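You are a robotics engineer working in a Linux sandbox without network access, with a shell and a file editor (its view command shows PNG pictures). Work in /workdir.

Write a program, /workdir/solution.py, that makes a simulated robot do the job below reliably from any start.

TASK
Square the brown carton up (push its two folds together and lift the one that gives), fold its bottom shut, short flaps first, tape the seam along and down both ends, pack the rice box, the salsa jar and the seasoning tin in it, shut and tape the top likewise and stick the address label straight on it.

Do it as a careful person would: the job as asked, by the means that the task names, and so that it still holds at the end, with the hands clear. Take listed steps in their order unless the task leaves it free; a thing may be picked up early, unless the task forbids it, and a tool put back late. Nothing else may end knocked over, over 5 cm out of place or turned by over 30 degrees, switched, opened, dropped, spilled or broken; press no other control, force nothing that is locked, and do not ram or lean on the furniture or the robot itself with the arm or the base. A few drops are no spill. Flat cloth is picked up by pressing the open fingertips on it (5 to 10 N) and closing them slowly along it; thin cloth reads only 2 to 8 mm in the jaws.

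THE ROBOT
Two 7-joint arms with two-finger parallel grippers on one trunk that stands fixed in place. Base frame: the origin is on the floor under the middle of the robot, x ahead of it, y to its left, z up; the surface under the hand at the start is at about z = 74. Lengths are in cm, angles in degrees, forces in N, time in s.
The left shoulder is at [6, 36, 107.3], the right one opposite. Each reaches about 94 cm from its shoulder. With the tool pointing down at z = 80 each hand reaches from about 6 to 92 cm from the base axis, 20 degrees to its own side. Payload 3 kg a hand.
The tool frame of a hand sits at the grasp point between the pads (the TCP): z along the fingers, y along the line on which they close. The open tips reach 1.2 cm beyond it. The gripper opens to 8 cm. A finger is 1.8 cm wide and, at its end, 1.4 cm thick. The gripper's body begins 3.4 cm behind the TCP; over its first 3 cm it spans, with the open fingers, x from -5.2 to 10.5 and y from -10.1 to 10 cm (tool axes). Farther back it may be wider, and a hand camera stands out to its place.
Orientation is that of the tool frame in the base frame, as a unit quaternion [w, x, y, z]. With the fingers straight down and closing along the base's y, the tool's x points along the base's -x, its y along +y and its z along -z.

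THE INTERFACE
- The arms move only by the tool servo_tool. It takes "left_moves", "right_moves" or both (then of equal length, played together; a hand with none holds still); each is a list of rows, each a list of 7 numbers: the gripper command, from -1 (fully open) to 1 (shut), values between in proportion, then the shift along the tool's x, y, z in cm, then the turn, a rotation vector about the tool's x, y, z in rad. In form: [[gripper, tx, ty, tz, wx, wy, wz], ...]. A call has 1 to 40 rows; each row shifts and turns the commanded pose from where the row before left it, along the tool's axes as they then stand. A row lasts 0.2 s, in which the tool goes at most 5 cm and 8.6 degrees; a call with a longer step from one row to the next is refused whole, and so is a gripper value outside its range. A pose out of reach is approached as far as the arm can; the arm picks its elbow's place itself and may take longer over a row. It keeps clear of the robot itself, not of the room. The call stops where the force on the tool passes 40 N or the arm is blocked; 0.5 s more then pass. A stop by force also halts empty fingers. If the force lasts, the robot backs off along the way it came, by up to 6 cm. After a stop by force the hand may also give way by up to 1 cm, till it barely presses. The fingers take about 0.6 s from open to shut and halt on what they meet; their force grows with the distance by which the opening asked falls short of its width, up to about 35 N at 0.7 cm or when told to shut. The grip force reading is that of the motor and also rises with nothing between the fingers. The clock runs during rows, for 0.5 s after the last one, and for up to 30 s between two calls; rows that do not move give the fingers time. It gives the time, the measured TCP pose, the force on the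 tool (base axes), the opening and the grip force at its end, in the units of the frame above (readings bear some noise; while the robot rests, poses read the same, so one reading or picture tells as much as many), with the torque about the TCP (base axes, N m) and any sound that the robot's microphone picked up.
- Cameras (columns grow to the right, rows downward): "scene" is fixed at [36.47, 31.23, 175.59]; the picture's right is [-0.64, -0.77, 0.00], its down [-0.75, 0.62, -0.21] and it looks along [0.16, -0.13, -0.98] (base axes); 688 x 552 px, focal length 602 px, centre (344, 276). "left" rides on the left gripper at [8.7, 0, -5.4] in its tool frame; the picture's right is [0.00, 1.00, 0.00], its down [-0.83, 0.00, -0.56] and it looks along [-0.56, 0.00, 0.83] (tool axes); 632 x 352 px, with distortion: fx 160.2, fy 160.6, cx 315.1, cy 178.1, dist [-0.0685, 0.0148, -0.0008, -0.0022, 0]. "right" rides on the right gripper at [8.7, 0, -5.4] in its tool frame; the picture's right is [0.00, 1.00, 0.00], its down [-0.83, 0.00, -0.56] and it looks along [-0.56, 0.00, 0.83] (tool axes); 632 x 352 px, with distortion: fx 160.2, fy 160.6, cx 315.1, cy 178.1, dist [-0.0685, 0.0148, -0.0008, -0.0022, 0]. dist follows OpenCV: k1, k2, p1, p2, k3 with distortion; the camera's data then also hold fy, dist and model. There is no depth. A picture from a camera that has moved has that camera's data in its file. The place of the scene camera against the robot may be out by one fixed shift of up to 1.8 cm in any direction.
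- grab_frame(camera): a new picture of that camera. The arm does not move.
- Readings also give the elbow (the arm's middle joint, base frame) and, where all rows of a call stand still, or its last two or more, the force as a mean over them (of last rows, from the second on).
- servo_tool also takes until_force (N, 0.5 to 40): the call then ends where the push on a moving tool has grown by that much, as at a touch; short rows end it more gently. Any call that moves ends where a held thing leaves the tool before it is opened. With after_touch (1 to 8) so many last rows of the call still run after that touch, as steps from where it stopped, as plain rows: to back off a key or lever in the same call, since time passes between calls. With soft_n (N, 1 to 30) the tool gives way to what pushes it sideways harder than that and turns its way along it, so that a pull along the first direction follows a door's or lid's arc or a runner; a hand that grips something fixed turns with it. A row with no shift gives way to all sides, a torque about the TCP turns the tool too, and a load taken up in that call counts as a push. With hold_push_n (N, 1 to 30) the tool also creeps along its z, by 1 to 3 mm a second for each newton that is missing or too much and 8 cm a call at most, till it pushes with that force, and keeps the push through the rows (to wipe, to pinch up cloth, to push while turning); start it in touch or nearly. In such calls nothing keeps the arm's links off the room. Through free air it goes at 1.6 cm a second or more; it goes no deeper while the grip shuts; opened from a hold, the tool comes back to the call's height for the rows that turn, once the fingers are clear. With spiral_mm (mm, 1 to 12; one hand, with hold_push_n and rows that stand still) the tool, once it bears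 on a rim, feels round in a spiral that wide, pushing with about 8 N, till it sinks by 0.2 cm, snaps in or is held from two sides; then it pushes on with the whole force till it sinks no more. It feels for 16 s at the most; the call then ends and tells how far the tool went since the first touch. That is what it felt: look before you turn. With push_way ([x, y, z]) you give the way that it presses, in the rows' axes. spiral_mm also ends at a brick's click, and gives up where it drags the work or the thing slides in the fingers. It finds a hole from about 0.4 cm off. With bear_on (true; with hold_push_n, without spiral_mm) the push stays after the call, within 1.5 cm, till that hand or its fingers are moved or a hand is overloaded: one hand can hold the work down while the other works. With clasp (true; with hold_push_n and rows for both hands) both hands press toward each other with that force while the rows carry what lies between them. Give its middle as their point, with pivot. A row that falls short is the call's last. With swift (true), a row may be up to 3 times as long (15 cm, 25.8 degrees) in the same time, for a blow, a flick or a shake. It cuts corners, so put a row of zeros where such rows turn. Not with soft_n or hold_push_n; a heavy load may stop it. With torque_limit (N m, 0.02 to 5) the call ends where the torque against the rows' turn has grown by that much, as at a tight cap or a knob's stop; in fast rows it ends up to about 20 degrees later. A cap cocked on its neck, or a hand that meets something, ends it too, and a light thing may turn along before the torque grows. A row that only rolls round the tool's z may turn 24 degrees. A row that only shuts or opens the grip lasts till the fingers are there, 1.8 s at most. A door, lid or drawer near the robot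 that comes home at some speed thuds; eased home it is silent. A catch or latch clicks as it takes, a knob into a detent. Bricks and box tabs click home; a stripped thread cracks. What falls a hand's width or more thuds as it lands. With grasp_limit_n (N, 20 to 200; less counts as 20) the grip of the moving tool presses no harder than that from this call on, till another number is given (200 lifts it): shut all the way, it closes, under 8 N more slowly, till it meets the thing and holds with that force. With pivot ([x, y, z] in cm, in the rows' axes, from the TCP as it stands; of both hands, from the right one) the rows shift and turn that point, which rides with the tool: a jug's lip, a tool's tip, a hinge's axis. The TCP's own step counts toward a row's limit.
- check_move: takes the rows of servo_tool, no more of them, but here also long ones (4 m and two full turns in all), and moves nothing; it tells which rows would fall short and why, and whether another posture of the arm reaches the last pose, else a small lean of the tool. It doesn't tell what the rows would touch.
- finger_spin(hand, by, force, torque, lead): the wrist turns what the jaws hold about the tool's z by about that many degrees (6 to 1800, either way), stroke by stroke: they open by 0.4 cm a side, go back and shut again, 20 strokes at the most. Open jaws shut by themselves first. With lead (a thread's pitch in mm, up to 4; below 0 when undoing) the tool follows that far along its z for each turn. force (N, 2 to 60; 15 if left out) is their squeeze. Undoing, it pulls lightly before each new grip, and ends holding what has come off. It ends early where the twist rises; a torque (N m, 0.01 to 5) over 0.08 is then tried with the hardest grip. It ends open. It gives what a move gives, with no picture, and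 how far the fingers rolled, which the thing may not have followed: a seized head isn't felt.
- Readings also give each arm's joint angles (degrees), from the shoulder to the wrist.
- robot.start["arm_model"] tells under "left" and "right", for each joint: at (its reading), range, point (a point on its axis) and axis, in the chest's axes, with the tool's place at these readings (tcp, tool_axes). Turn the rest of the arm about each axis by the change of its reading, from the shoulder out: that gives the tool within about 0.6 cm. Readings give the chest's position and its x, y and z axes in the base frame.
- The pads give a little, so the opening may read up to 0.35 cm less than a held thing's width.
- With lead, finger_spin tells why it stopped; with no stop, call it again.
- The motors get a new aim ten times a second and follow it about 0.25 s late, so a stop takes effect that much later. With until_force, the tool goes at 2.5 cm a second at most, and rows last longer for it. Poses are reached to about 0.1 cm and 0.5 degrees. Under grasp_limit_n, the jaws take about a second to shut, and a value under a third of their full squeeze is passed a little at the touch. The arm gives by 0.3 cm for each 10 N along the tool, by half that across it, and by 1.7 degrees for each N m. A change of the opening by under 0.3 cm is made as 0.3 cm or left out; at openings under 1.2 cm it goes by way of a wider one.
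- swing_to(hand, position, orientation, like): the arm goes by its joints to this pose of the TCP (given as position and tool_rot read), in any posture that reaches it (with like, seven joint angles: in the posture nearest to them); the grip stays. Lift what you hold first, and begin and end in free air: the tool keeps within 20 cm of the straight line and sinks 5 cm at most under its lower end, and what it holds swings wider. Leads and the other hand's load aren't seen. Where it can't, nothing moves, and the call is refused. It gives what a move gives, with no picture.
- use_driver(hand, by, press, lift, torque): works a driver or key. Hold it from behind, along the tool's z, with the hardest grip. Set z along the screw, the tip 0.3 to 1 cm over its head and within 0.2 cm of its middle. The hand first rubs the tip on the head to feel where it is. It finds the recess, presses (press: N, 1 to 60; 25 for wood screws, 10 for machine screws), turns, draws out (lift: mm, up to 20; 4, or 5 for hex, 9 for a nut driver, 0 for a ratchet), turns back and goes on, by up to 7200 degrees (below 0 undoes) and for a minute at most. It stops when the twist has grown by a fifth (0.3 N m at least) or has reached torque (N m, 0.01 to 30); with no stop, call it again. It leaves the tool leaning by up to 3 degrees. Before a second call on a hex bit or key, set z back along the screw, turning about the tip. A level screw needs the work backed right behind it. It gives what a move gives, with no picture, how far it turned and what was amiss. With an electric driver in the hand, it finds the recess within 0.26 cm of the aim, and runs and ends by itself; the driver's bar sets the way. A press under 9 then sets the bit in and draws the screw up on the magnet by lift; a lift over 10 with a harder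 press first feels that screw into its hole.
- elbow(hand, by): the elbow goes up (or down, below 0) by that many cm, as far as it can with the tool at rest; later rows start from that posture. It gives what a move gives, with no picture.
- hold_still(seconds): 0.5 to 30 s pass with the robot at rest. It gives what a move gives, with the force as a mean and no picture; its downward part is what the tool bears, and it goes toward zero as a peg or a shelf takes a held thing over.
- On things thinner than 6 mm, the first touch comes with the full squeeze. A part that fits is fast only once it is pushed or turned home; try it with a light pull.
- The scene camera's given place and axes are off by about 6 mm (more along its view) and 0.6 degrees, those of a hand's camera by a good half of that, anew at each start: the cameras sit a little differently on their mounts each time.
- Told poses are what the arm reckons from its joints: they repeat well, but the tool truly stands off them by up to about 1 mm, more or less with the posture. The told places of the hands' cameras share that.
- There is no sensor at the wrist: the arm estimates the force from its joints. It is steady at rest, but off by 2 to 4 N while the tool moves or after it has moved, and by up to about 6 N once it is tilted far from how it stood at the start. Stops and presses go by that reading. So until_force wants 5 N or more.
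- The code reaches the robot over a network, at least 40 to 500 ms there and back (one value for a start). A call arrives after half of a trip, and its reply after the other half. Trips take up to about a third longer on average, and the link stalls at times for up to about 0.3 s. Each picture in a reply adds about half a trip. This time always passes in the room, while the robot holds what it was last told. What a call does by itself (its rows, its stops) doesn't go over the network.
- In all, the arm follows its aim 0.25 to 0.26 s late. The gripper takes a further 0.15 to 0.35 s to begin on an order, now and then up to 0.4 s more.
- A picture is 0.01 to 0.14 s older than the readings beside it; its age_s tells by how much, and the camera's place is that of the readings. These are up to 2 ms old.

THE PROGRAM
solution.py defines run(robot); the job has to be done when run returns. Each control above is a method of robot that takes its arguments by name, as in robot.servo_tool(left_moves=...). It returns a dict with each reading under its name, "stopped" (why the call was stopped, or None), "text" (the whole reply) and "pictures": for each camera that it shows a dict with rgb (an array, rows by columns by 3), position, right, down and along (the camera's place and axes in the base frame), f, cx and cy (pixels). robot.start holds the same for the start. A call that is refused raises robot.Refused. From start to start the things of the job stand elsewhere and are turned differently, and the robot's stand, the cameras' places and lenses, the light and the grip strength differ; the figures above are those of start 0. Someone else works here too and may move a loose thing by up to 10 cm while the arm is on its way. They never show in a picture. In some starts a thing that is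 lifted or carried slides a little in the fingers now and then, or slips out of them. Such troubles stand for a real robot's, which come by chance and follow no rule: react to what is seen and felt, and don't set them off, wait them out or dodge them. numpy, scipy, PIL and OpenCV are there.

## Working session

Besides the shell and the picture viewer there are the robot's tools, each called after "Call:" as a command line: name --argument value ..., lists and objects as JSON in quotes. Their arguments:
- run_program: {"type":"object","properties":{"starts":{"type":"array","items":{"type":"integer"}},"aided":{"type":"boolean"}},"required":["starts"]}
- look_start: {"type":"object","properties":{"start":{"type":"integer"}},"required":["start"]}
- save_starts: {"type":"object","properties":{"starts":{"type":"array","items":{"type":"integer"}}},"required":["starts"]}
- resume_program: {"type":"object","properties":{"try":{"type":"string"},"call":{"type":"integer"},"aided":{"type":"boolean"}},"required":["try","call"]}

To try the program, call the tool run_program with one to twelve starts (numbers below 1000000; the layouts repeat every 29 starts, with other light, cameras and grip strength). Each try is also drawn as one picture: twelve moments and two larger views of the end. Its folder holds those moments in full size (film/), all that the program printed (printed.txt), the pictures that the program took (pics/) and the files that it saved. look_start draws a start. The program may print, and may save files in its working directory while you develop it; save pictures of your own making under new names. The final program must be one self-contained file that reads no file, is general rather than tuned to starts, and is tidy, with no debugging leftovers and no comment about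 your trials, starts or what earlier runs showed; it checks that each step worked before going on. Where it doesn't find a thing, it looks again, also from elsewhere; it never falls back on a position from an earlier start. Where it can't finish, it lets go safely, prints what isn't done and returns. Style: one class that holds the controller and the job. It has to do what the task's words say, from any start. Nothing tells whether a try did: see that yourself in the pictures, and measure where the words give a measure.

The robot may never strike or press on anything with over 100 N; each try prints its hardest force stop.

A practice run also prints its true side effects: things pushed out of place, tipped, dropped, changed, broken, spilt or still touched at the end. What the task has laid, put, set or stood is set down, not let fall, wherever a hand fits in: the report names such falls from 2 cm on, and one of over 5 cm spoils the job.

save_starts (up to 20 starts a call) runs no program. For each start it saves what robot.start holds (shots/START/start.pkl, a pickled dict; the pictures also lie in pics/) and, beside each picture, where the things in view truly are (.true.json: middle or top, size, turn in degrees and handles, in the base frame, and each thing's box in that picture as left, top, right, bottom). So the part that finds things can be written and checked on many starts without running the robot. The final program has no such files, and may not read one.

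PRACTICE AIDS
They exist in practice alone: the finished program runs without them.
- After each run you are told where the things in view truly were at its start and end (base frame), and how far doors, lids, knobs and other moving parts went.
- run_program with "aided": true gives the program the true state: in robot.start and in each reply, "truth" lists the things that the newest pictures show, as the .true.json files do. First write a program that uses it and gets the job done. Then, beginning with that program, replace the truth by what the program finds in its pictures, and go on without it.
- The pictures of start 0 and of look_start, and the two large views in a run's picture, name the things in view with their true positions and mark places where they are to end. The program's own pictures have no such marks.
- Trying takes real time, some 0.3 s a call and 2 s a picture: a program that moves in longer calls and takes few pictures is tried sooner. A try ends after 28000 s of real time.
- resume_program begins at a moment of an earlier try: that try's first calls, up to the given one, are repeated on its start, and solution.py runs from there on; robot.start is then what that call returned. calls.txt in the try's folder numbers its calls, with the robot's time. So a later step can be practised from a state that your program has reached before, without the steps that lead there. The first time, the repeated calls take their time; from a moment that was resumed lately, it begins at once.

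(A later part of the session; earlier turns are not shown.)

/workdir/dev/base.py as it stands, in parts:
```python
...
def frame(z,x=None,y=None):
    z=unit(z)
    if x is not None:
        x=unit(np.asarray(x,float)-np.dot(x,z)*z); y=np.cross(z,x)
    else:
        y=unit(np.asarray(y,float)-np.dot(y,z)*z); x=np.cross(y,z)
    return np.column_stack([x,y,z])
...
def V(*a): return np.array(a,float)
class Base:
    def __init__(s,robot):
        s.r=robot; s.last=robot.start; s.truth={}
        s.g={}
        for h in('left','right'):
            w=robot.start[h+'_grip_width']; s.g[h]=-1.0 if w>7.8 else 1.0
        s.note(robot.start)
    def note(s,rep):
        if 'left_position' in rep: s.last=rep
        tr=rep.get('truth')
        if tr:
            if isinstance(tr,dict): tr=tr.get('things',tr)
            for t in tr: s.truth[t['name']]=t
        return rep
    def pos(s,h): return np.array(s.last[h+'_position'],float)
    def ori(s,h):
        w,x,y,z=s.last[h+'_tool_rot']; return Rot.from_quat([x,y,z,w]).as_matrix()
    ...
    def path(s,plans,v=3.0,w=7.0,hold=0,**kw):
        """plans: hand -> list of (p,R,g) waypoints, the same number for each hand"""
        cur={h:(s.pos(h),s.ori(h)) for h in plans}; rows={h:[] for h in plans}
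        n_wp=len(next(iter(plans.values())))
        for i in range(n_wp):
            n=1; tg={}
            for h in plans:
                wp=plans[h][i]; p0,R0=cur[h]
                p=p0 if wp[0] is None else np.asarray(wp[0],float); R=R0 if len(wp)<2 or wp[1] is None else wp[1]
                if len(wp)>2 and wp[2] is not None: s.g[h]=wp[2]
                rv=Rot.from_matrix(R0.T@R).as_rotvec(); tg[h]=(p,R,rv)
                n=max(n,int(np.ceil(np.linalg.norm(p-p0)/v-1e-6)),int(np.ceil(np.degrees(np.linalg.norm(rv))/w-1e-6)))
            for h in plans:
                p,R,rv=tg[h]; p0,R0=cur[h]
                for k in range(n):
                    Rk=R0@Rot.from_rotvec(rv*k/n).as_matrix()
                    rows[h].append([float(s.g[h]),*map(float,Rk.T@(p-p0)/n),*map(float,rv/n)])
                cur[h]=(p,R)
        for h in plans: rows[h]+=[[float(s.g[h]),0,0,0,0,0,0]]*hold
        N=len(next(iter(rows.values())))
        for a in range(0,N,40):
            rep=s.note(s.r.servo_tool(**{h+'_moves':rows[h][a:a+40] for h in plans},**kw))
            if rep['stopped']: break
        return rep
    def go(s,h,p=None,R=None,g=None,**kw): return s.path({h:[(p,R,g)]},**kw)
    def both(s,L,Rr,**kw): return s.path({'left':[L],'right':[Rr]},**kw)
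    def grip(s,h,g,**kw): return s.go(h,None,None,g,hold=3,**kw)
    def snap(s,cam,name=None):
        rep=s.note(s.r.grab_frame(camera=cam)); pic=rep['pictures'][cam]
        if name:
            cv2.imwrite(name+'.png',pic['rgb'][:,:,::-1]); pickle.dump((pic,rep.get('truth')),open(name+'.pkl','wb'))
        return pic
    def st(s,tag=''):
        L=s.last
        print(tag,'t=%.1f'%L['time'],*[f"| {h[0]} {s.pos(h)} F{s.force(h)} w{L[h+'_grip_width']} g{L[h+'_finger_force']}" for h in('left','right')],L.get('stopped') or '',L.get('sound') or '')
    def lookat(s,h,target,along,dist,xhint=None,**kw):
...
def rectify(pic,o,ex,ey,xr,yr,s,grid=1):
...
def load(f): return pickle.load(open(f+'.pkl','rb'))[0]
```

View /tmp/m.png

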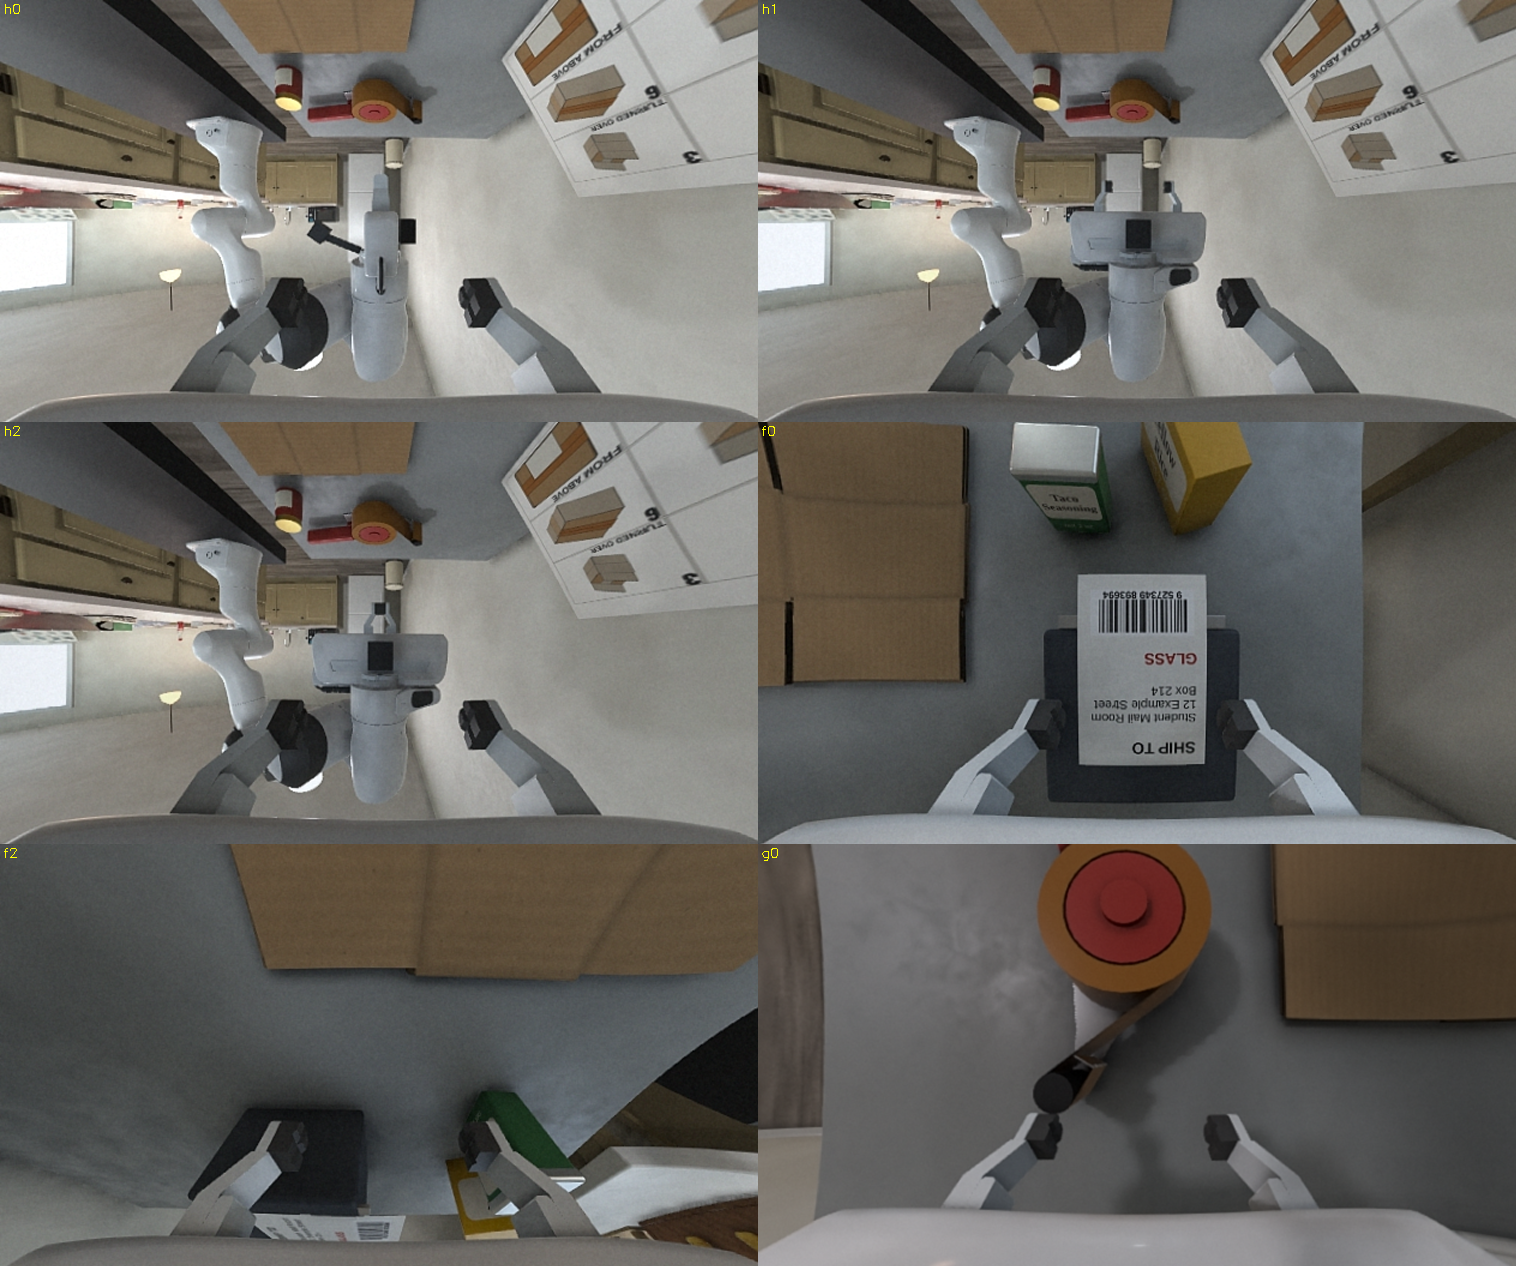

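View /tmp/l.png

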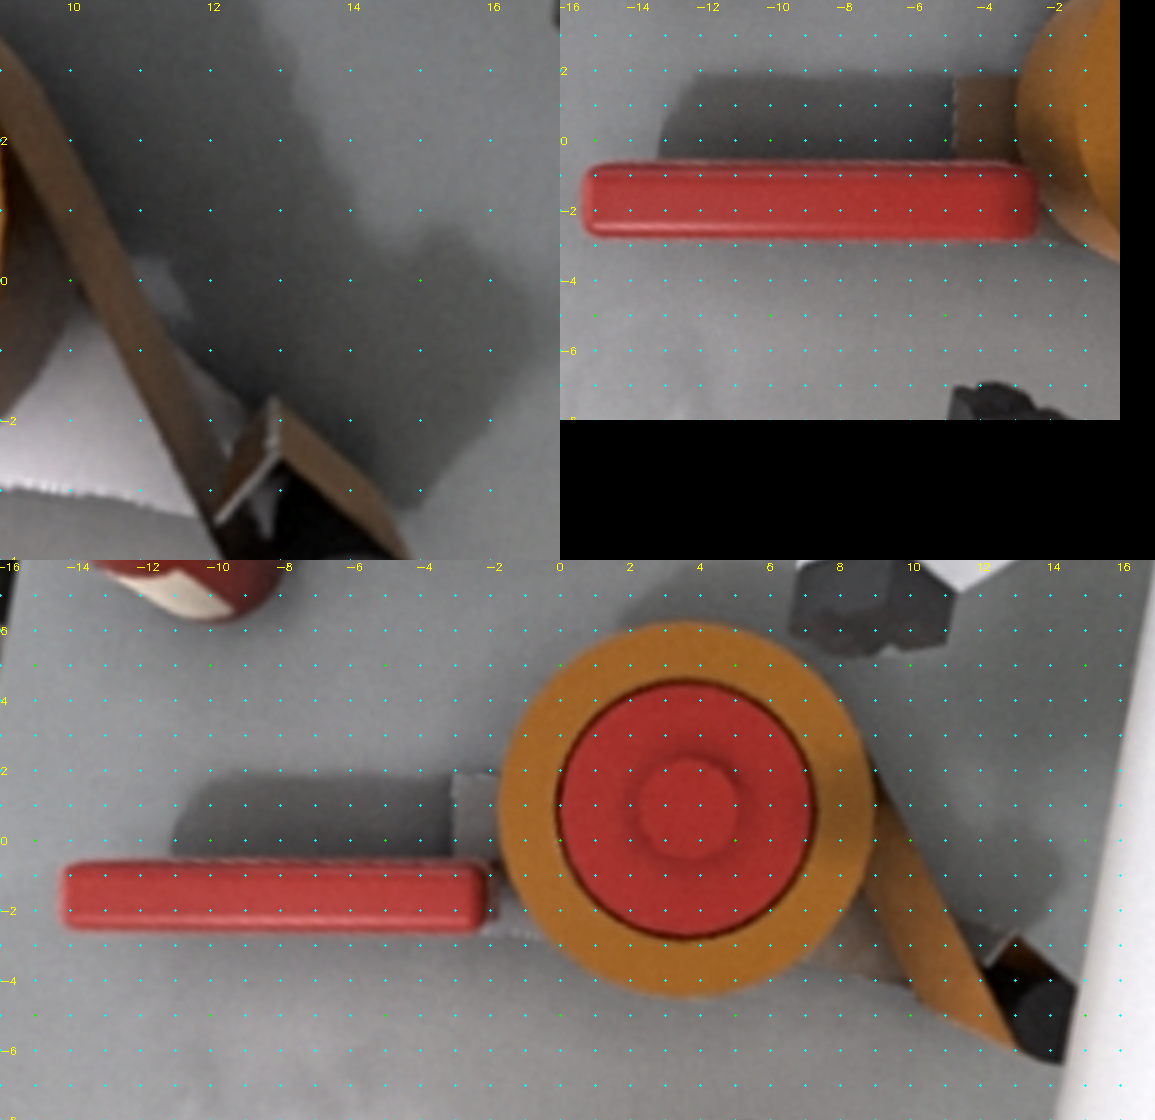

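```bash
cd /workdir/runs/004_start0; python3 -c "
import sys; sys.path.insert(0,'/workdir/dev')
from base import *
o=V(55.04,-0.03,100.05)
a=rectify(load('h0'),o,-X,Z,(-9,13),(-3,20),28)
b=rectify(load('h1'),o,X,Z,(-12,12),(-3,20),28)
cv2.imwrite('/tmp/l.png',np.hstack([a,b]))
"
cd /workdir; cat >> dev/base.py <<'EOF'
def carton(b,tag=''):
    tr={t['name']:t for t in b.last.get('truth',[])}
    o=''
    for n,t in sorted(tr.items()):
        if 'carton' in n and 'now' in t:
            k=''.join(w[:2] if i==0 else w[0].upper() for i,w in enumerate(n.split()[2:4])); o+=f" {k}{t['now']:.0f}"
    t=tr.get('brown carton')
    if t: o+=f" | {t['centre']} y{t['yaw']} t{t['tilt']}"
    print('   ',tag,o)
Base.carton=carton
EOF
cat > solution.py <<'EOF'
import sys,os
sys.path.insert(0,'/workdir/dev')
from base import *
def run(robot):
    b=Base(robot)
    cx=51.5; yr=-3.5; yl=35.5; g=0.0
    RR=frame(-Z,x=Y); RL=frame(-Z,x=Y)
    b.both((V(cx,yl+2.2,95),RL,g),(V(cx,yr-2.2,95),RR,g))
    b.both((V(cx,yl+2.2,77),RL,g),(V(cx,yr-2.2,77),RR,g)); b.st()
    b.go('left',V(cx,yl+2.2,74),until_force=6,v=0.2); b.st('touch')
    b.both((V(cx,yl+2.2,75.35),RL,g),(V(cx,yr-2.2,75.35),RR,g)); b.st()
    for d in (1.0,0.7,0.4,0.1,-0.2,-0.5,-1):
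        b.both((V(cx,yl+d,75.35),RL,g),(V(cx,yr-d,75.35),RR,g),hold=2); b.st(d); b.carton()
    b.snap('scene','s');b.snap('right','r');b.snap('left','l')
EOF
```

```text
(no output)
```

View /tmp/l.png

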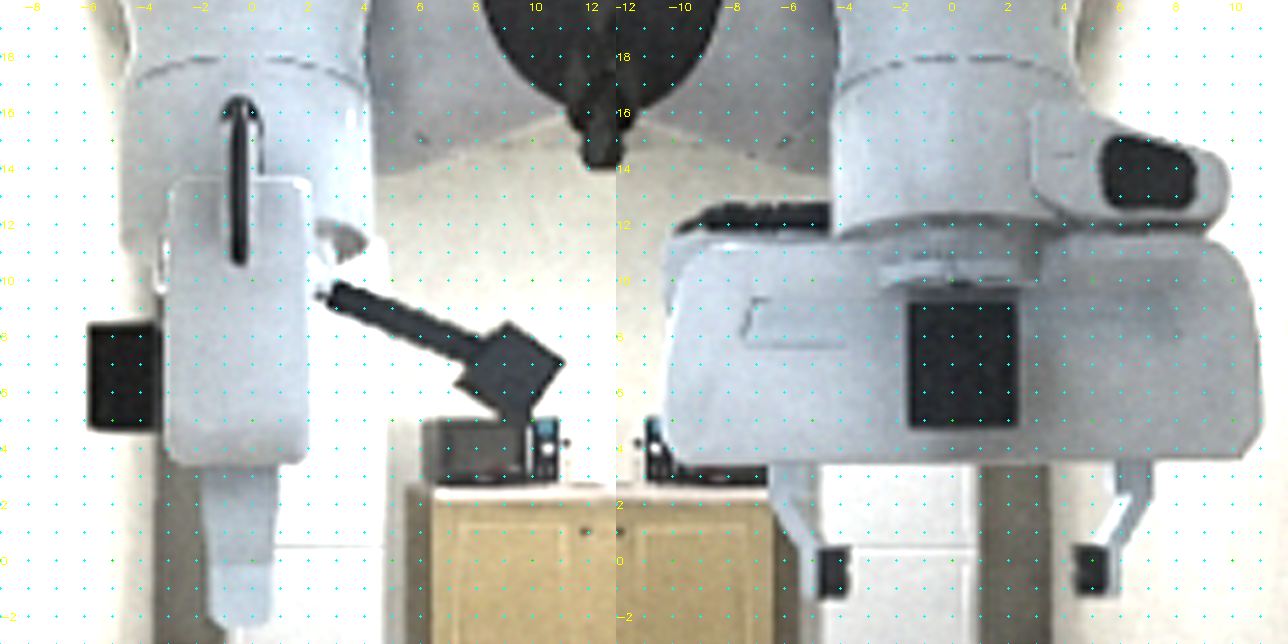

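Call:
run_program --starts '[28]' --aided true

```text
start 28: the program ran to its end; ended at 18 s after 14 calls; force stops 2, the hardest at 61 N; side effects: parcel right is still touched; parcel back is still touched; parcel left is still touched; picture: runs/005_start28/film.png
truly, at the start (base frame, cm): brown carton middle [51.5, 24.0, 74.2], turned -90.0 degrees; rice box middle [50.7, 58.5, 77.6], turned -49.0 degrees; brown carton inside top [47.0, 24.0, 82.3], turned -90.0 degrees; salsa jar middle [41.0, -9.8, 77.5], turned -90.0 degrees; seasoning tin middle [65.2, 42.9, 77.7], turned -22.0 degrees; address label middle [62.0, 53.0, 81.5], turned -90.0 degrees; brown carton back wall middle [51.5, 8.0, 75.1], turned to 178.0 degrees (shut 90.0, open 0.0); brown carton back bottom flap middle [42.4, 8.0, 75.1], turned to 0.0 degrees (shut 90.0, open 0.0); brown carton back top flap middle [60.6, 8.0, 75.1], turned to 0.0 degrees (shut 90.0, open 0.0); brown carton front bottom flap middle [42.4, 24.0, 74.2], turned to 0.0 degrees (shut 90.0, open 0.0); brown carton left wall middle [51.5, 27.5, 74.8], turned to 2.0 degrees (shut 90.0, open 0.0); brown carton left bottom flap middle [42.7, 27.5, 74.8], turned to 0.0 degrees (shut 90.0, open 0.0); label feeder middle [64.6, 53.0, 77.7], turned -90.0 degrees; brown carton front top flap middle [60.6, 24.0, 74.2], turned to 0.0 degrees (shut 90.0, open 0.0); brown carton left top flap middle [60.2, 27.5, 74.8], turned to 0.0 degrees (shut 90.0, open 0.0); red tape gun middle [55.4, -18.1, 76.9], turned 10.0 degrees
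truly, at the end (base frame, cm): brown carton middle [51.5, 23.9, 74.2], turned -90.0 degrees; rice box middle [50.7, 58.5, 77.6], turned -49.0 degrees; salsa jar middle [40.8, -10.0, 77.5], turned -88.0 degrees; seasoning tin middle [65.2, 42.9, 77.7], turned -22.0 degrees; address label middle [62.0, 53.0, 81.5], turned -90.0 degrees; brown carton left wall middle [51.5, 27.4, 74.8], turned to 2.0 degrees (shut 90.0, open 0.0); brown carton back wall middle [51.5, 7.9, 75.1], turned to 178.0 degrees (shut 90.0, open 0.0); brown carton left top flap middle [60.3, 27.4, 74.8], turned to 0.0 degrees (shut 90.0, open 0.0); brown carton left bottom flap middle [42.8, 27.4, 74.8], turned to 0.0 degrees (shut 90.0, open 0.0); red tape gun middle [55.4, -18.1, 76.9], turned 10.0 degrees; brown carton back top flap middle [60.6, 7.9, 75.1], turned to 0.0 degrees (shut 90.0, open 0.0); brown carton front top flap middle [60.6, 23.9, 74.2], turned to 0.0 degrees (shut 90.0, open 0.0); brown carton front bottom flap middle [42.4, 23.9, 74.2], turned to 0.2 degrees (shut 90.0, open 0.0); brown carton back bottom flap middle [42.3, 7.9, 75.1], turned to 0.0 degrees (shut 90.0, open 0.0); label feeder middle [64.6, 53.0, 77.7], turned -90.0 degrees
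truly, parts that move: brown carton back wall turns from 90 (shut) to 0 (open) degrees: 178 at the start, 178 to 178 on the way, 178 at the end; brown carton back bottom flap turns from 90 (shut) to 0 (open) degrees: 0 at the start, 0 to 0 on the way, 0 at the end; brown carton back top flap turns from 90 (shut) to 0 (open) degrees: 0 at the start, 0 to 0 on the way, 0 at the end; brown carton front bottom flap turns from 90 (shut) to 0 (open) degrees: 0 at the start, 0 to 0.2 on the way, 0.2 at the end; brown carton left wall turns from 90 (shut) to 0 (open) degrees: 2 at the start, 2 to 2 on the way, 2 at the end; brown carton left bottom flap turns from 90 (shut) to 0 (open) degrees: 0 at the start, 0 to 0 on the way, 0 at the end; brown carton front top flap turns from 90 (shut) to 0 (open) degrees: 0 at the start, 0 to 0 on the way, 0 at the end; brown carton left top flap turns from 90 (shut) to 0 (open) degrees: 0 at the start, 0 to 0 on the way, 0 at the end
 t=5.3 | l [51.52 37.79 77.06] F[1.6 0.6 0.1] w4.0 g0.1 | r [51.53 -5.64 77.01] F[-0.4  2.2  0.1] w4.0 g0.0  
touch t=8.5 | l [51.56 37.73 75.23] F[ 0.2 -0.3  0.2] w4.0 g0.0 | r [51.5  -5.67 77.  ] F[ 0.2  2.3 -0.2] w4.0 g0.1 stopped in row 12 (left hand): the force on the tool changed by as much as was asked; the commanded pose now lies on the row's line, as far along as the tool got 
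 t=9.3 | l [51.47 37.64 75.34] F[ 0.6 -0.6 -1.2] w4.0 g0.1 | r [51.46 -5.68 75.35] F[0.2 1.9 1.4] w4.0 g0.0  
1.0 t=10.6 | l [51.5  36.54 75.33] F[ 0.9  0.8 -1. ] w4.0 g0.1 | r [51.57 -4.51 75.35] F[0.2 2.4 0.7] w4.0 g0.0  
      baB0 baT0 baW178 frB0 frT0 leB0 leT0 leW2 | [51.5, 24.0, 74.2] y-90.0 t0
0.7 t=11.9 | l [51.43 36.32 75.4 ] F[1.4 3.6 0. ] w4.0 g0.0 | r [51.54 -4.41 75.37] F[-0.2 -1.9  0.1] w4.0 g0.1  
      baB0 baT0 baW178 frB0 frT0 leB0 leT0 leW2 | [51.4, 23.9, 74.2] y-90.0 t0
0.4 t=13.2 | l [51.52 36.36 75.37] F[ 0.5 13.6  1.5] w4.02 g0.3 | r [51.59 -4.36 75.36] F[  0.  -12.    2.9] w4.0 g0.0  
      baB0 baT0 baW178 frB0 frT0 leB0 leT0 leW2 | [51.5, 24.0, 74.2] y-90.0 t0
0.1 t=14.4 | l [51.56 36.3  75.45] F[ 0.4 32.6  2.4] w4.02 g0.1 | r [51.56 -4.38 75.28] F[  0.  -29.8   5.8] w4.02 g0.7  
      baB0 baT0 baW178 frB0 frT0 leB0 leT0 leW2 | [51.5, 23.9, 74.2] y-90.0 t0
-0.2 t=15.4 | l [51.54 36.31 75.46] F[0.7 0.1 0.1] w4.0 g0.0 | r [51.57 -4.4  75.27] F[0.2 0.1 0.7] w4.0 g0.1 stopped in row 2 (left hand): the force on the tool passed its limit at 54 N (the readings are from after the stop); the commanded pose is now the measured one 
      baB0 baT0 baW178 frB0 frT0 leB0 leT0 leW2 | [51.5, 23.9, 74.2] y-90.0 t0
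-0.5 t=16.7 | l [51.56 36.26 75.47] F[ 0.2 32.7  2.2] w4.02 g0.2 | r [51.69 -4.42 75.25] F[ -1.  -31.5   5.2] w4.03 g1.4  
      baB0 baT0 baW178 frB0 frT0 leB0 leT0 leW2 | [51.5, 23.9, 74.2] y-90.0 t0
-1 t=17.6 | l [51.56 36.63 75.45] F[0.1 1.5 0.7] w4.0 g0.1 | r [51.72 -4.12 75.31] F[0.1 2.9 1.2] w4.0 g0.0 stopped in row 2 (right hand): the force on the tool passed its limit at 61 N (the readings are from after the stop); the commanded pose is now the measured one 
      baB0 baT0 baW178 frB0 frT0 leB0 leT0 leW2 | [51.5, 24.2, 74.2] y-90.0 t0
```

```bash
cd /workdir; python3 - <<'EOF'
s=open('dev/base.py').read()
s=s.replace("L.get('stopped') or ''","(L.get('stopped') or '')[:75]")
open('dev/base.py','w').write(s)
EOF
cat > solution.py <<'EOF'
import sys,os
sys.path.insert(0,'/workdir/dev')
from base import *
def run(robot):
    b=Base(robot)
    cx=51.5; yr=-3.5; yl=35.5; g=0.0
    RR=frame(-Z,x=Y); RL=frame(-Z,x=Y)
    b.both((V(cx,yl+2.2,95),RL,g),(V(cx,yr-1.5,95),RR,g))
    b.both((V(cx,yl+2.2,77),RL,g),(V(cx,yr-1.5,77),RR,g))
    b.both((V(cx,yl+2.2,75.35),RL,g),(V(cx,yr-1.5,75.35),RR,g))
    for d in (0.7,0.4):
        b.both((V(cx,yl+d,75.35),RL,g),(V(cx,yr-d,75.35),RR,g),hold=2); b.st(d)
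    for th in (4,6,8,11,15,20,30,40,50):
        t=np.radians(th)
        b.both((V(cx,yl+0.4,75.35),RL,g),(V(cx,12.5-16*np.cos(t)-0.4,75.35+16*np.sin(t)-0.56),RR,g),hold=2,v=0.5); b.st(th); b.carton()
        if b.last['stopped']: break
    b.snap('scene','s');b.snap('right','r');b.snap('left','l')
EOF
```

```text
(no output)
```

Call:
run_program --starts '[28]' --aided true

```text
start 28: the program ran to its end; ended at 14 s after 11 calls; force stops 1, the hardest at 44 N; side effects: none; picture: runs/006_start28/film.png
truly, at the start (base frame, cm): brown carton middle [51.5, 24.0, 74.2], turned -90.0 degrees; rice box middle [50.7, 58.5, 77.6], turned -49.0 degrees; brown carton inside top [47.0, 24.0, 82.3], turned -90.0 degrees; salsa jar middle [41.0, -9.8, 77.5], turned -90.0 degrees; seasoning tin middle [65.2, 42.9, 77.7], turned -22.0 degrees; address label middle [62.0, 53.0, 81.5], turned -90.0 degrees; brown carton back wall middle [51.5, 8.0, 75.1], turned to 178.0 degrees (shut 90.0, open 0.0); brown carton back bottom flap middle [42.4, 8.0, 75.1], turned to 0.0 degrees (shut 90.0, open 0.0); brown carton back top flap middle [60.6, 8.0, 75.1], turned to 0.0 degrees (shut 90.0, open 0.0); brown carton front bottom flap middle [42.4, 24.0, 74.2], turned to 0.0 degrees (shut 90.0, open 0.0); brown carton left wall middle [51.5, 27.5, 74.8], turned to 2.0 degrees (shut 90.0, open 0.0); brown carton left bottom flap middle [42.7, 27.5, 74.8], turned to 0.0 degrees (shut 90.0, open 0.0); label feeder middle [64.6, 53.0, 77.7], turned -90.0 degrees; brown carton front top flap middle [60.6, 24.0, 74.2], turned to 0.0 degrees (shut 90.0, open 0.0); brown carton left top flap middle [60.2, 27.5, 74.8], turned to 0.0 degrees (shut 90.0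, open 0.0); red tape gun middle [55.4, -18.1, 76.9], turned 10.0 degrees
truly, at the end (base frame, cm): brown carton middle [51.4, 23.8, 74.2], turned -90.0 degrees; rice box middle [50.7, 58.5, 77.6], turned -49.0 degrees; salsa jar middle [41.0, -9.8, 77.5], turned -90.0 degrees; seasoning tin middle [65.2, 42.9, 77.7], turned -22.0 degrees; address label middle [62.0, 53.0, 81.5], turned -90.0 degrees; brown carton left wall middle [51.4, 27.3, 74.8], turned to 2.0 degrees (shut 90.0, open 0.0); brown carton back wall middle [51.5, 7.8, 75.1], turned to 178.0 degrees (shut 90.0, open 0.0); brown carton left top flap middle [60.2, 27.3, 74.8], turned to 0.0 degrees (shut 90.0, open 0.0); brown carton left bottom flap middle [42.7, 27.3, 74.8], turned to 0.0 degrees (shut 90.0, open 0.0); red tape gun middle [55.4, -18.1, 76.9], turned 10.0 degrees; brown carton back top flap middle [60.6, 7.8, 75.1], turned to 0.0 degrees (shut 90.0, open 0.0); brown carton back bottom flap middle [42.3, 7.8, 75.1], turned to 0.0 degrees (shut 90.0, open 0.0); brown carton front top flap middle [60.6, 23.8, 74.2], turned to 0.0 degrees (shut 90.0, open 0.0); brown carton front bottom flap middle [42.3, 23.8, 74.2], turned to 0.0 degrees (shut 90.0, open 0.0); label feeder middle [64.6, 53.0, 77.7], turned -90.0 degrees
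truly, parts that move: brown carton back wall turns from 90 (shut) to 0 (open) degrees: 178 at the start, 173.6 to 178 on the way, 178 at the end; brown carton back bottom flap turns from 90 (shut) to 0 (open) degrees: 0 at the start, 0 to 0 on the way, 0 at the end; brown carton back top flap turns from 90 (shut) to 0 (open) degrees: 0 at the start, 0 to 0 on the way, 0 at the end; brown carton front bottom flap turns from 90 (shut) to 0 (open) degrees: 0 at the start, 0 to 0 on the way, 0 at the end; brown carton left wall turns from 90 (shut) to 0 (open) degrees: 2 at the start, 2 to 6.4 on the way, 2 at the end; brown carton left bottom flap turns from 90 (shut) to 0 (open) degrees: 0 at the start, 0 to 0 on the way, 0 at the end; brown carton front top flap turns from 90 (shut) to 0 (open) degrees: 0 at the start, 0 to 0 on the way, 0 at the end; brown carton left top flap turns from 90 (shut) to 0 (open) degrees: 0 at the start, 0 to 0 on the way, 0 at the end
0.7 t=7.6 | l [51.56 36.31 75.31] F[-0.2  4.6  0.7] w4.02 g0.2 | r [51.53 -4.38 75.25] F[ 0.7 -4.   1.4] w4.0 g0.1  
0.4 t=8.8 | l [51.45 36.32 75.32] F[ 0.5 13.7  0.7] w4.0 g0.3 | r [51.57 -4.37 75.25] F[  0.6 -12.4   0.3] w4.0 g0.0  
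4 t=10.3 | l [51.49 36.32 75.33] F[ 0.9 24.5 -1.6] w4.0 g0.0 | r [51.53 -4.33 75.82] F[  0.  -24.   -0.6] w4.0 g0.2  
      baB0 baT0 baW176 frB0 frT0 leB0 leT0 leW4 | [51.5, 24.0, 74.2] y-90.0 t0
6 t=11.8 | l [51.53 36.34 75.36] F[ 0.3 34.7 -1.3] w4.0 g0.2 | r [51.55 -4.27 76.48] F[ -0.2 -33.3   1.7] w4.02 g0.4  
      baB0 baT0 baW174 frB0 frT0 leB0 leT0 leW6 | [51.5, 24.0, 74.2] y-90.0 t0
8 t=12.9 | l [51.5  36.22 75.34] F[ 0.6  0.  -0.8] w4.0 g0.2 | r [51.58 -4.19 76.67] F[-0.1  2.3  0.4] w4.0 g0.0 stopped in row 3 (left hand): the force on the tool passed its limit at 44  
      baB0 baT0 baW178 frB0 frT0 leB0 leT0 leW2 | [51.4, 23.8, 74.2] y-90.0 t0
```

```bash
cd /workdir; python3 - <<'EOF'
s=open('dev/base.py').read()
s=s.replace("""        s.note(robot.start)
""","""        s.note(robot.start); s.cmd={h:(s.pos(h),s.ori(h)) for h in('left','right')}
""")
s=s.replace("cur={h:(s.pos(h),s.ori(h)) for h in plans}","cur={h:s.cmd[h] for h in plans}")
s=s.replace("""            if rep['stopped']: break
        return rep""","""            if rep['stopped']: break
        for h in plans:
            s.cmd[h]=cur[h] if not rep['stopped'] and not kw.get('hold_push_n') and not kw.get('soft_n') else (s.pos(h),s.ori(h))
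            if np.linalg.norm(s.cmd[h][0]-s.pos(h))>1.5: print('  !! short',h,s.cmd[h][0],s.pos(h),rep['text'][-200:]); s.cmd[h]=(s.pos(h),s.ori(h))
        return rep""")
open('dev/base.py','w').write(s)
EOF
cat > solution.py <<'EOF'
import sys,os
sys.path.insert(0,'/workdir/dev')
from base import *
def run(robot):
    b=Base(robot)
    cx=51.5; yr=-3.5; yl=35.5; g=0.0
    RR=frame(-Z,x=Y); RL=frame(-Z,x=Y)
    b.path({'left':[(V(cx,yl+2.2,95),RL,g),(V(cx,yl+2.2,77),),(V(cx,yl+2.2,75.35),)],'right':[(V(cx,yr-1.5,95),RR,g),(V(cx,yr-1.5,77),),(V(cx,yr-1.5,75.35),)]})
    b.both((V(cx,yl+.65,75.35),RL,g),(V(cx,yr-.65,75.35),RR,g),hold=2,v=0.5); b.st()
    def P(th,e=0.65):
        t=np.radians(th); return V(cx,12.5-16*np.cos(t)-e,75.35+16*np.sin(t)-0.56)
    for th in (6,12,20,30,40,50):
        b.both((V(cx,yl+0.65,75.35),RL,g),(P(th),RR,g),hold=2,v=0.7); b.st(th); b.carton()
        if b.last['stopped']: break
    b.snap('scene','s');b.snap('right','r');b.snap('left','l')
    for e in (1,1.5,3,6):
        b.go('right',P(50,e),hold=2,v=0.7); b.st(e); b.carton()
    b.note(robot.hold_still(seconds=5)); b.carton()
EOF
```

```text
(no output)
```

Call:
run_program --starts '[28]' --aided true

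```text
start 28: the program ran to its end; ended at 30 s after 16 calls; force stops 1, the hardest at 46 N; side effects: none; picture: runs/007_start28/film.png
truly, at the start (base frame, cm): brown carton middle [51.5, 24.0, 74.2], turned -90.0 degrees; rice box middle [50.7, 58.5, 77.6], turned -49.0 degrees; brown carton inside top [47.0, 24.0, 82.3], turned -90.0 degrees; salsa jar middle [41.0, -9.8, 77.5], turned -90.0 degrees; seasoning tin middle [65.2, 42.9, 77.7], turned -22.0 degrees; address label middle [62.0, 53.0, 81.5], turned -90.0 degrees; brown carton back wall middle [51.5, 8.0, 75.1], turned to 178.0 degrees (shut 90.0, open 0.0); brown carton back bottom flap middle [42.4, 8.0, 75.1], turned to 0.0 degrees (shut 90.0, open 0.0); brown carton back top flap middle [60.6, 8.0, 75.1], turned to 0.0 degrees (shut 90.0, open 0.0); brown carton front bottom flap middle [42.4, 24.0, 74.2], turned to 0.0 degrees (shut 90.0, open 0.0); brown carton left wall middle [51.5, 27.5, 74.8], turned to 2.0 degrees (shut 90.0, open 0.0); brown carton left bottom flap middle [42.7, 27.5, 74.8], turned to 0.0 degrees (shut 90.0, open 0.0); label feeder middle [64.6, 53.0, 77.7], turned -90.0 degrees; brown carton front top flap middle [60.6, 24.0, 74.2], turned to 0.0 degrees (shut 90.0, open 0.0); brown carton left top flap middle [60.2, 27.5, 74.8], turned to 0.0 degrees (shut 90.0, open 0.0); red tape gun middle [55.4, -18.1, 76.9], turned 10.0 degrees
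truly, at the end (base frame, cm): brown carton middle [51.4, 24.9, 74.2], turned -90.0 degrees; rice box middle [50.7, 58.5, 77.6], turned -49.0 degrees; salsa jar middle [41.0, -9.8, 77.5], turned -90.0 degrees; seasoning tin middle [65.2, 42.9, 77.7], turned -22.0 degrees; address label middle [62.0, 53.0, 81.5], turned -90.0 degrees; brown carton left wall middle [51.5, 28.4, 74.8], turned to 2.0 degrees (shut 90.0, open 0.0); brown carton left bottom flap middle [42.7, 28.5, 74.8], turned to 0.2 degrees (shut 90.0, open 0.0); brown carton left top flap middle [60.2, 28.4, 74.8], turned to 0.2 degrees (shut 90.0, open 0.0); brown carton front bottom flap middle [42.3, 24.9, 74.2], turned to -0.0 degrees (shut 90.0, open 0.0); brown carton front top flap middle [60.6, 24.8, 74.2], turned to -0.0 degrees (shut 90.0, open 0.0); brown carton back wall middle [51.3, 8.9, 75.1], turned to 178.0 degrees (shut 90.0, open 0.0); red tape gun middle [55.4, -18.1, 76.9], turned 10.0 degrees; brown carton back top flap middle [60.5, 8.9, 75.1], turned to 0.5 degrees (shut 90.0, open 0.0); brown carton back bottom flap middle [42.2, 9.0, 75.1], turned to 0.5 degrees (shut 90.0, open 0.0); label feeder middle [64.6, 53.0, 77.7], turned -90.0 degrees
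truly, parts that move: brown carton back wall turns from 90 (shut) to 0 (open) degrees: 178 at the start, 177.9 to 178 on the way, 178 at the end; brown carton back bottom flap turns from 90 (shut) to 0 (open) degrees: 0 at the start, 0 to 0.5 on the way, 0.5 at the end; brown carton back top flap turns from 90 (shut) to 0 (open) degrees: 0 at the start, 0 to 0.5 on the way, 0.5 at the end; brown carton front bottom flap turns from 90 (shut) to 0 (open) degrees: 0 at the start, 0 to 0 on the way, -0 at the end; brown carton left wall turns from 90 (shut) to 0 (open) degrees: 2 at the start, 2 to 2.1 on the way, 2 at the end; brown carton left bottom flap turns from 90 (shut) to 0 (open) degrees: 0 at the start, 0 to 0.2 on the way, 0.2 at the end; brown carton front top flap turns from 90 (shut) to 0 (open) degrees: 0 at the start, 0 to 0 on the way, -0 at the end; brown carton left top flap turns from 90 (shut) to 0 (open) degrees: 0 at the start, 0 to 0.2 on the way, 0.2 at the end
 t=6.6 | l [51.53 36.27 75.35] F[1.  5.6 0. ] w4.0 g0.1 | r [51.51 -4.45 75.31] F[-0.6 -2.9  1. ] w4.0 g0.1  
6 t=8.1 | l [51.52 36.3  75.32] F[ 0.8  6.3 -0.6] w4.0 g0.5 | r [51.49 -4.38 76.29] F[-0.3 -5.6 -0.2] w4.0 g0.0  
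      baB0 baT0 baW178 frB0 frT0 leB0 leT0 leW2 | [51.5, 23.9, 74.5] y-90.0 t1
12 t=9.8 | l [51.52 36.34 75.32] F[ 0.9  7.8 -0.9] w4.0 g0.0 | r [51.54 -4.25 78.04] F[-0.1 -6.9  0.3] w4.0 g0.0  
      baB0 baT0 baW178 frB0 frT0 leB0 leT0 leW2 | [51.5, 24.0, 75.0] y-90.0 t4
20 t=11.6 | l [51.49 36.52 75.31] F[ 0.7 12.5 -0.7] w4.0 g0.4 | r [51.52 -3.84 80.16] F[ -1.1 -11.2   0.3] w4.0 g0.0  
      baB0 baT0 baW178 frB0 frT0 leB0 leT0 leW2 | [51.5, 24.2, 75.6] y-90.0 t7
30 t=13.5 | l [51.52 36.91 75.3 ] F[ 0.8 20.7 -1.5] w4.0 g0.5 | r [51.67 -3.05 82.68] F[ -0.8 -20.3   3.7] w3.98 g0.0  
      baB0 baT0 baW178 frB-0 frT0 leB0 leT0 leW2 | [51.5, 24.7, 76.3] y-90.0 t11
40 t=15.4 | l [51.49 37.35 75.29] F[ 1.7 31.3 -2.4] w4.0 g0.4 | r [51.85 -1.86 85.17] F[ -0.8 -31.4   7.7] w4.0 g0.1  
      baB0 baT0 baW178 frB-0 frT-0 leB0 leT0 leW2 | [51.6, 25.3, 77.2] y-90.0 t15
50 t=16.6 | l [51.46 37.66 75.3 ] F[ 1.1  3.9 -1. ] w4.0 g0.5 | r [51.94 -1.6  85.93] F[-1.  -3.8  0.7] w4.0 g0.1 stopped in row 3 (right hand): the force on the tool passed its limit at 46 
      baB0 baT0 baW178 frB-0 frT-0 leB0 leT0 leW2 | [51.6, 25.6, 77.2] y-90.0 t15
1 t=19.4 | l [51.45 38.74 75.28] F[ 0.4 33.5 -1.3] w4.0 g0.0 | r [51.9  -0.07 87.2 ] F[  0.5 -34.3   9.8] w4.0 g0.1  
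      baB0 baT0 baW178 frB-0 frT-0 leB0 leT0 leW2 | [51.5, 26.8, 77.6] y-90.0 t17
1.5 t=20.7 | l [51.43 38.64 75.3 ] F[ 0.3 31.  -1.5] w4.0 g0.2 | r [51.77 -0.17 87.21] F[  0.8 -27.2   8.1] w4.0 g0.2  
      baB0 baT0 baW178 frB-0 frT-0 leB0 leT0 leW2 | [51.5, 26.7, 77.6] y-90.0 t17
3 t=22.4 | l [51.48 37.91 75.32] F[ 0.4 12.   0.1] w4.0 g0.7 | r [51.64 -1.02 87.04] F[ 0.7 -8.8  3.1] w4.0 g0.1  
      baB0 baT0 baW178 frB-0 frT-0 leB0 leT0 leW2 | [51.5, 25.9, 77.5] y-90.0 t17
6 t=24.4 | l [51.48 37.51 75.28] F[0.5 0.6 0.9] w4.0 g0.0 | r [51.54 -3.64 87.05] F[-0.7  2.8  0.4] w4.0 g0.1  
      baB0 baT0 baW178 frB-0 frT-0 leB0 leT0 leW2 | [51.4, 24.9, 74.2] y-90.0 t0
      baB0 baT0 baW178 frB-0 frT-0 leB0 leT0 leW2 | [51.4, 24.9, 74.2] y-90.0 t0
```

```bash
cd /workdir; cat > solution.py <<'EOF'
import sys,os
sys.path.insert(0,'/workdir/dev')
from base import *
def run(robot):
    b=Base(robot)
    cx=51.5; yr=-3.5; yl=35.5; g=0.0
    RR=frame(-Z,x=Y); RL=frame(-Z,x=Y)
    b.path({'left':[(V(cx,yl+2.2,95),RL,g),(V(cx,yl+2.2,77),),(V(cx,yl+2.2,75.35),)],'right':[(V(cx,yr-1.5,95),RR,g),(V(cx,yr-1.5,77),),(V(cx,yr-1.5,75.35),)]})
    b.both((V(cx,yl-.15,75.35),RL,g),(V(cx,yr+.15,75.35),RR,g),hold=2,v=0.5); b.st()
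    def P(th,e=0.65):
        t=np.radians(th); return V(cx,12.5-16*np.cos(t)-e,75.35+16*np.sin(t)-0.56)
    for th,e in ((6,-.15),(12,0.2),(20,.5),(30,.65),(40,.65),(50,.65)):
        b.both((V(cx,yl+e,75.35),RL,g),(P(th,e),RR,g),hold=2,v=0.7); b.st(th); b.carton()
        if b.last['stopped']: break
    b.snap('scene','s');b.snap('right','r');b.snap('left','l')
    for e in (1,1.5,3,6):
        b.go('right',P(50,e),hold=2,v=0.7); b.st(e); b.carton()
    b.note(robot.hold_still(seconds=5)); b.carton()
EOF
```

```text
(no output)
```

Call:
run_program --starts '[28]' --aided true

```text
start 28: the program ran to its end; ended at 30 s after 16 calls; force stops 0; side effects: none; picture: runs/008_start28/film.png
truly, at the start (base frame, cm): brown carton middle [51.5, 24.0, 74.2], turned -90.0 degrees; rice box middle [50.7, 58.5, 77.6], turned -49.0 degrees; brown carton inside top [47.0, 24.0, 82.3], turned -90.0 degrees; salsa jar middle [41.0, -9.8, 77.5], turned -90.0 degrees; seasoning tin middle [65.2, 42.9, 77.7], turned -22.0 degrees; address label middle [62.0, 53.0, 81.5], turned -90.0 degrees; brown carton back wall middle [51.5, 8.0, 75.1], turned to 178.0 degrees (shut 90.0, open 0.0); brown carton back bottom flap middle [42.4, 8.0, 75.1], turned to 0.0 degrees (shut 90.0, open 0.0); brown carton back top flap middle [60.6, 8.0, 75.1], turned to 0.0 degrees (shut 90.0, open 0.0); brown carton front bottom flap middle [42.4, 24.0, 74.2], turned to 0.0 degrees (shut 90.0, open 0.0); brown carton left wall middle [51.5, 27.5, 74.8], turned to 2.0 degrees (shut 90.0, open 0.0); brown carton left bottom flap middle [42.7, 27.5, 74.8], turned to 0.0 degrees (shut 90.0, open 0.0); label feeder middle [64.6, 53.0, 77.7], turned -90.0 degrees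; brown carton front top flap middle [60.6, 24.0, 74.2], turned to 0.0 degrees (shut 90.0, open 0.0); brown carton left top flap middle [60.2, 27.5, 74.8], turned to 0.0 degrees (shut 90.0, open 0.0); red tape gun middle [55.4, -18.1, 76.9], turned 10.0 degrees
truly, at the end (base frame, cm): brown carton middle [51.5, 23.6, 74.2], turned -90.0 degrees; rice box middle [50.7, 58.5, 77.6], turned -49.0 degrees; salsa jar middle [41.0, -9.8, 77.5], turned -90.0 degrees; seasoning tin middle [65.2, 42.9, 77.7], turned -22.0 degrees; address label middle [62.0, 53.0, 81.5], turned -90.0 degrees; brown carton left wall middle [51.6, 27.3, 76.4], turned to 13.1 degrees (shut 90.0, open 0.0); brown carton left bottom flap middle [42.8, 27.4, 76.4], turned to 0.0 degrees (shut 90.0, open 0.0); brown carton left top flap middle [60.3, 27.3, 76.4], turned to 0.0 degrees (shut 90.0, open 0.0); brown carton back wall middle [51.5, 8.0, 78.2], turned to 166.9 degrees (shut 90.0, open 0.0); brown carton front bottom flap middle [42.4, 23.6, 74.2], turned to 0.0 degrees (shut 90.0, open 0.0); brown carton front top flap middle [60.7, 23.5, 74.2], turned to 0.1 degrees (shut 90.0, open 0.0); brown carton back top flap middle [60.6, 7.9, 78.2], turned to 0.0 degrees (shut 90.0, open 0.0); brown carton back bottom flap middle [42.3, 8.0, 78.2], turned to 0.0 degrees (shut 90.0, open 0.0); red tape gun middle [55.4, -18.1, 76.9], turned 10.0 degrees; label feeder middle [64.6, 53.0, 77.7], turned -90.0 degrees
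truly, parts that move: brown carton back wall turns from 90 (shut) to 0 (open) degrees: 178 at the start, 129 to 178 on the way, 166.9 at the end; brown carton back bottom flap turns from 90 (shut) to 0 (open) degrees: 0 at the start, 0 to 0 on the way, 0 at the end; brown carton back top flap turns from 90 (shut) to 0 (open) degrees: 0 at the start, 0 to 0 on the way, 0 at the end; brown carton front bottom flap turns from 90 (shut) to 0 (open) degrees: 0 at the start, 0 to 0 on the way, 0 at the end; brown carton left wall turns from 90 (shut) to 0 (open) degrees: 2 at the start, 2 to 51 on the way, 13.1 at the end; brown carton left bottom flap turns from 90 (shut) to 0 (open) degrees: 0 at the start, 0 to 0 on the way, 0 at the end; brown carton front top flap turns from 90 (shut) to 0 (open) degrees: 0 at the start, 0 to 0.1 on the way, 0.1 at the end; brown carton left top flap turns from 90 (shut) to 0 (open) degrees: 0 at the start, 0 to 0 on the way, 0 at the end
 t=6.8 | l [51.53 36.26 75.46] F[ 0.3 25.2  1.5] w4.0 g0.1 | r [51.6  -4.43 75.26] F[ -1.1 -20.8   5.3] w4.02 g0.5  
6 t=8.3 | l [51.49 36.23 75.33] F[-0.2 24.  -1. ] w4.0 g0.2 | r [51.56 -4.4  76.12] F[ -0.4 -22.8   0.6] w4.0 g0.0  
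      baB0 baT0 baW175 frB0 frT0 leB0 leT0 leW5 | [51.6, 23.9, 74.2] y-90.0 t0
12 t=10.0 | l [51.52 36.26 75.33] F[ 0.  16.4 -1.1] w4.0 g0.3 | r [51.55 -4.15 77.96] F[  0.3 -16.    1.1] w4.0 g0.1  
      baB0 baT0 baW168 frB0 frT0 leB0 leT0 leW12 | [51.6, 23.9, 74.2] y-90.0 t0
20 t=11.8 | l [51.5  36.29 75.32] F[ 0.3 11.6 -1.4] w4.0 g0.1 | r [51.51 -3.59 80.19] F[-0.2 -9.7  1.4] w4.0 g0.1  
      baB0 baT0 baW160 frB0 frT0 leB0 leT0 leW20 | [51.6, 23.9, 74.2] y-90.0 t0
30 t=13.7 | l [51.46 36.39 75.3 ] F[ 0.7  8.3 -1.6] w4.0 g0.0 | r [51.56 -2.39 82.77] F[-0.7 -8.1  2. ] w4.0 g0.0  
      baB0 baT0 baW150 frB0 frT0 leB0 leT0 leW30 | [51.6, 23.9, 74.2] y-90.0 t0
40 t=15.6 | l [51.44 36.44 75.28] F[ 0.5  9.5 -2.1] w4.0 g0.2 | r [51.53 -0.7  85.22] F[ 0.1 -7.4  4.8] w4.0 g0.1  
      baB0 baT0 baW139 frB0 frT0 leB0 leT0 leW41 | [51.5, 23.9, 74.2] y-90.0 t0
50 t=17.5 | l [51.48 36.47 75.32] F[ 0.6  9.7 -2.3] w4.0 g0.3 | r [51.6   1.18 87.15] F[ 0.7 -7.8  4.7] w4.0 g0.1  
      baB0 baT0 baW129 frB0 frT0 leB0 leT0 leW51 | [51.6, 23.9, 74.2] y-90.0 t0
1 t=19.5 | l [51.48 36.33 75.33] F[ 1.   5.7 -1.3] w4.0 g0.3 | r [51.55  0.97 87.09] F[ 0.4 -3.6  1.9] w4.0 g0.1  
      baB0 baT0 baW129 frB0 frT0 leB0 leT0 leW51 | [51.6, 23.7, 74.2] y-90.0 t0
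1.5 t=20.8 | l [51.5  36.17 75.35] F[ 1.   3.2 -1.3] w4.0 g0.1 | r [51.47  0.63 87.06] F[0.2 0.3 0.5] w4.0 g0.3  
      baB0 baT0 baW130 frB0 frT0 leB0 leT0 leW50 | [51.5, 23.5, 74.2] y-90.0 t0
3 t=22.4 | l [51.51 36.13 75.39] F[ 1.4  1.6 -0.3] w4.0 g0.1 | r [51.51 -0.82 87.  ] F[0.7 1.6 0.6] w4.0 g0.3  
      baB0 baT0 baW142 frB0 frT0 leB0 leT0 leW38 | [51.6, 23.6, 75.0] y-90.0 t4
6 t=24.5 | l [51.51 36.12 75.38] F[ 0.9 -0.1  0.6] w4.0 g0.1 | r [51.47 -3.78 86.99] F[0.1 3.4 0.3] w4.0 g0.1  
      baB0 baT0 baW167 frB0 frT0 leB0 leT0 leW13 | [51.5, 23.6, 74.2] y-90.0 t0
      baB0 baT0 baW167 frB0 frT0 leB0 leT0 leW13 | [51.5, 23.6, 74.2] y-90.0 t0
```

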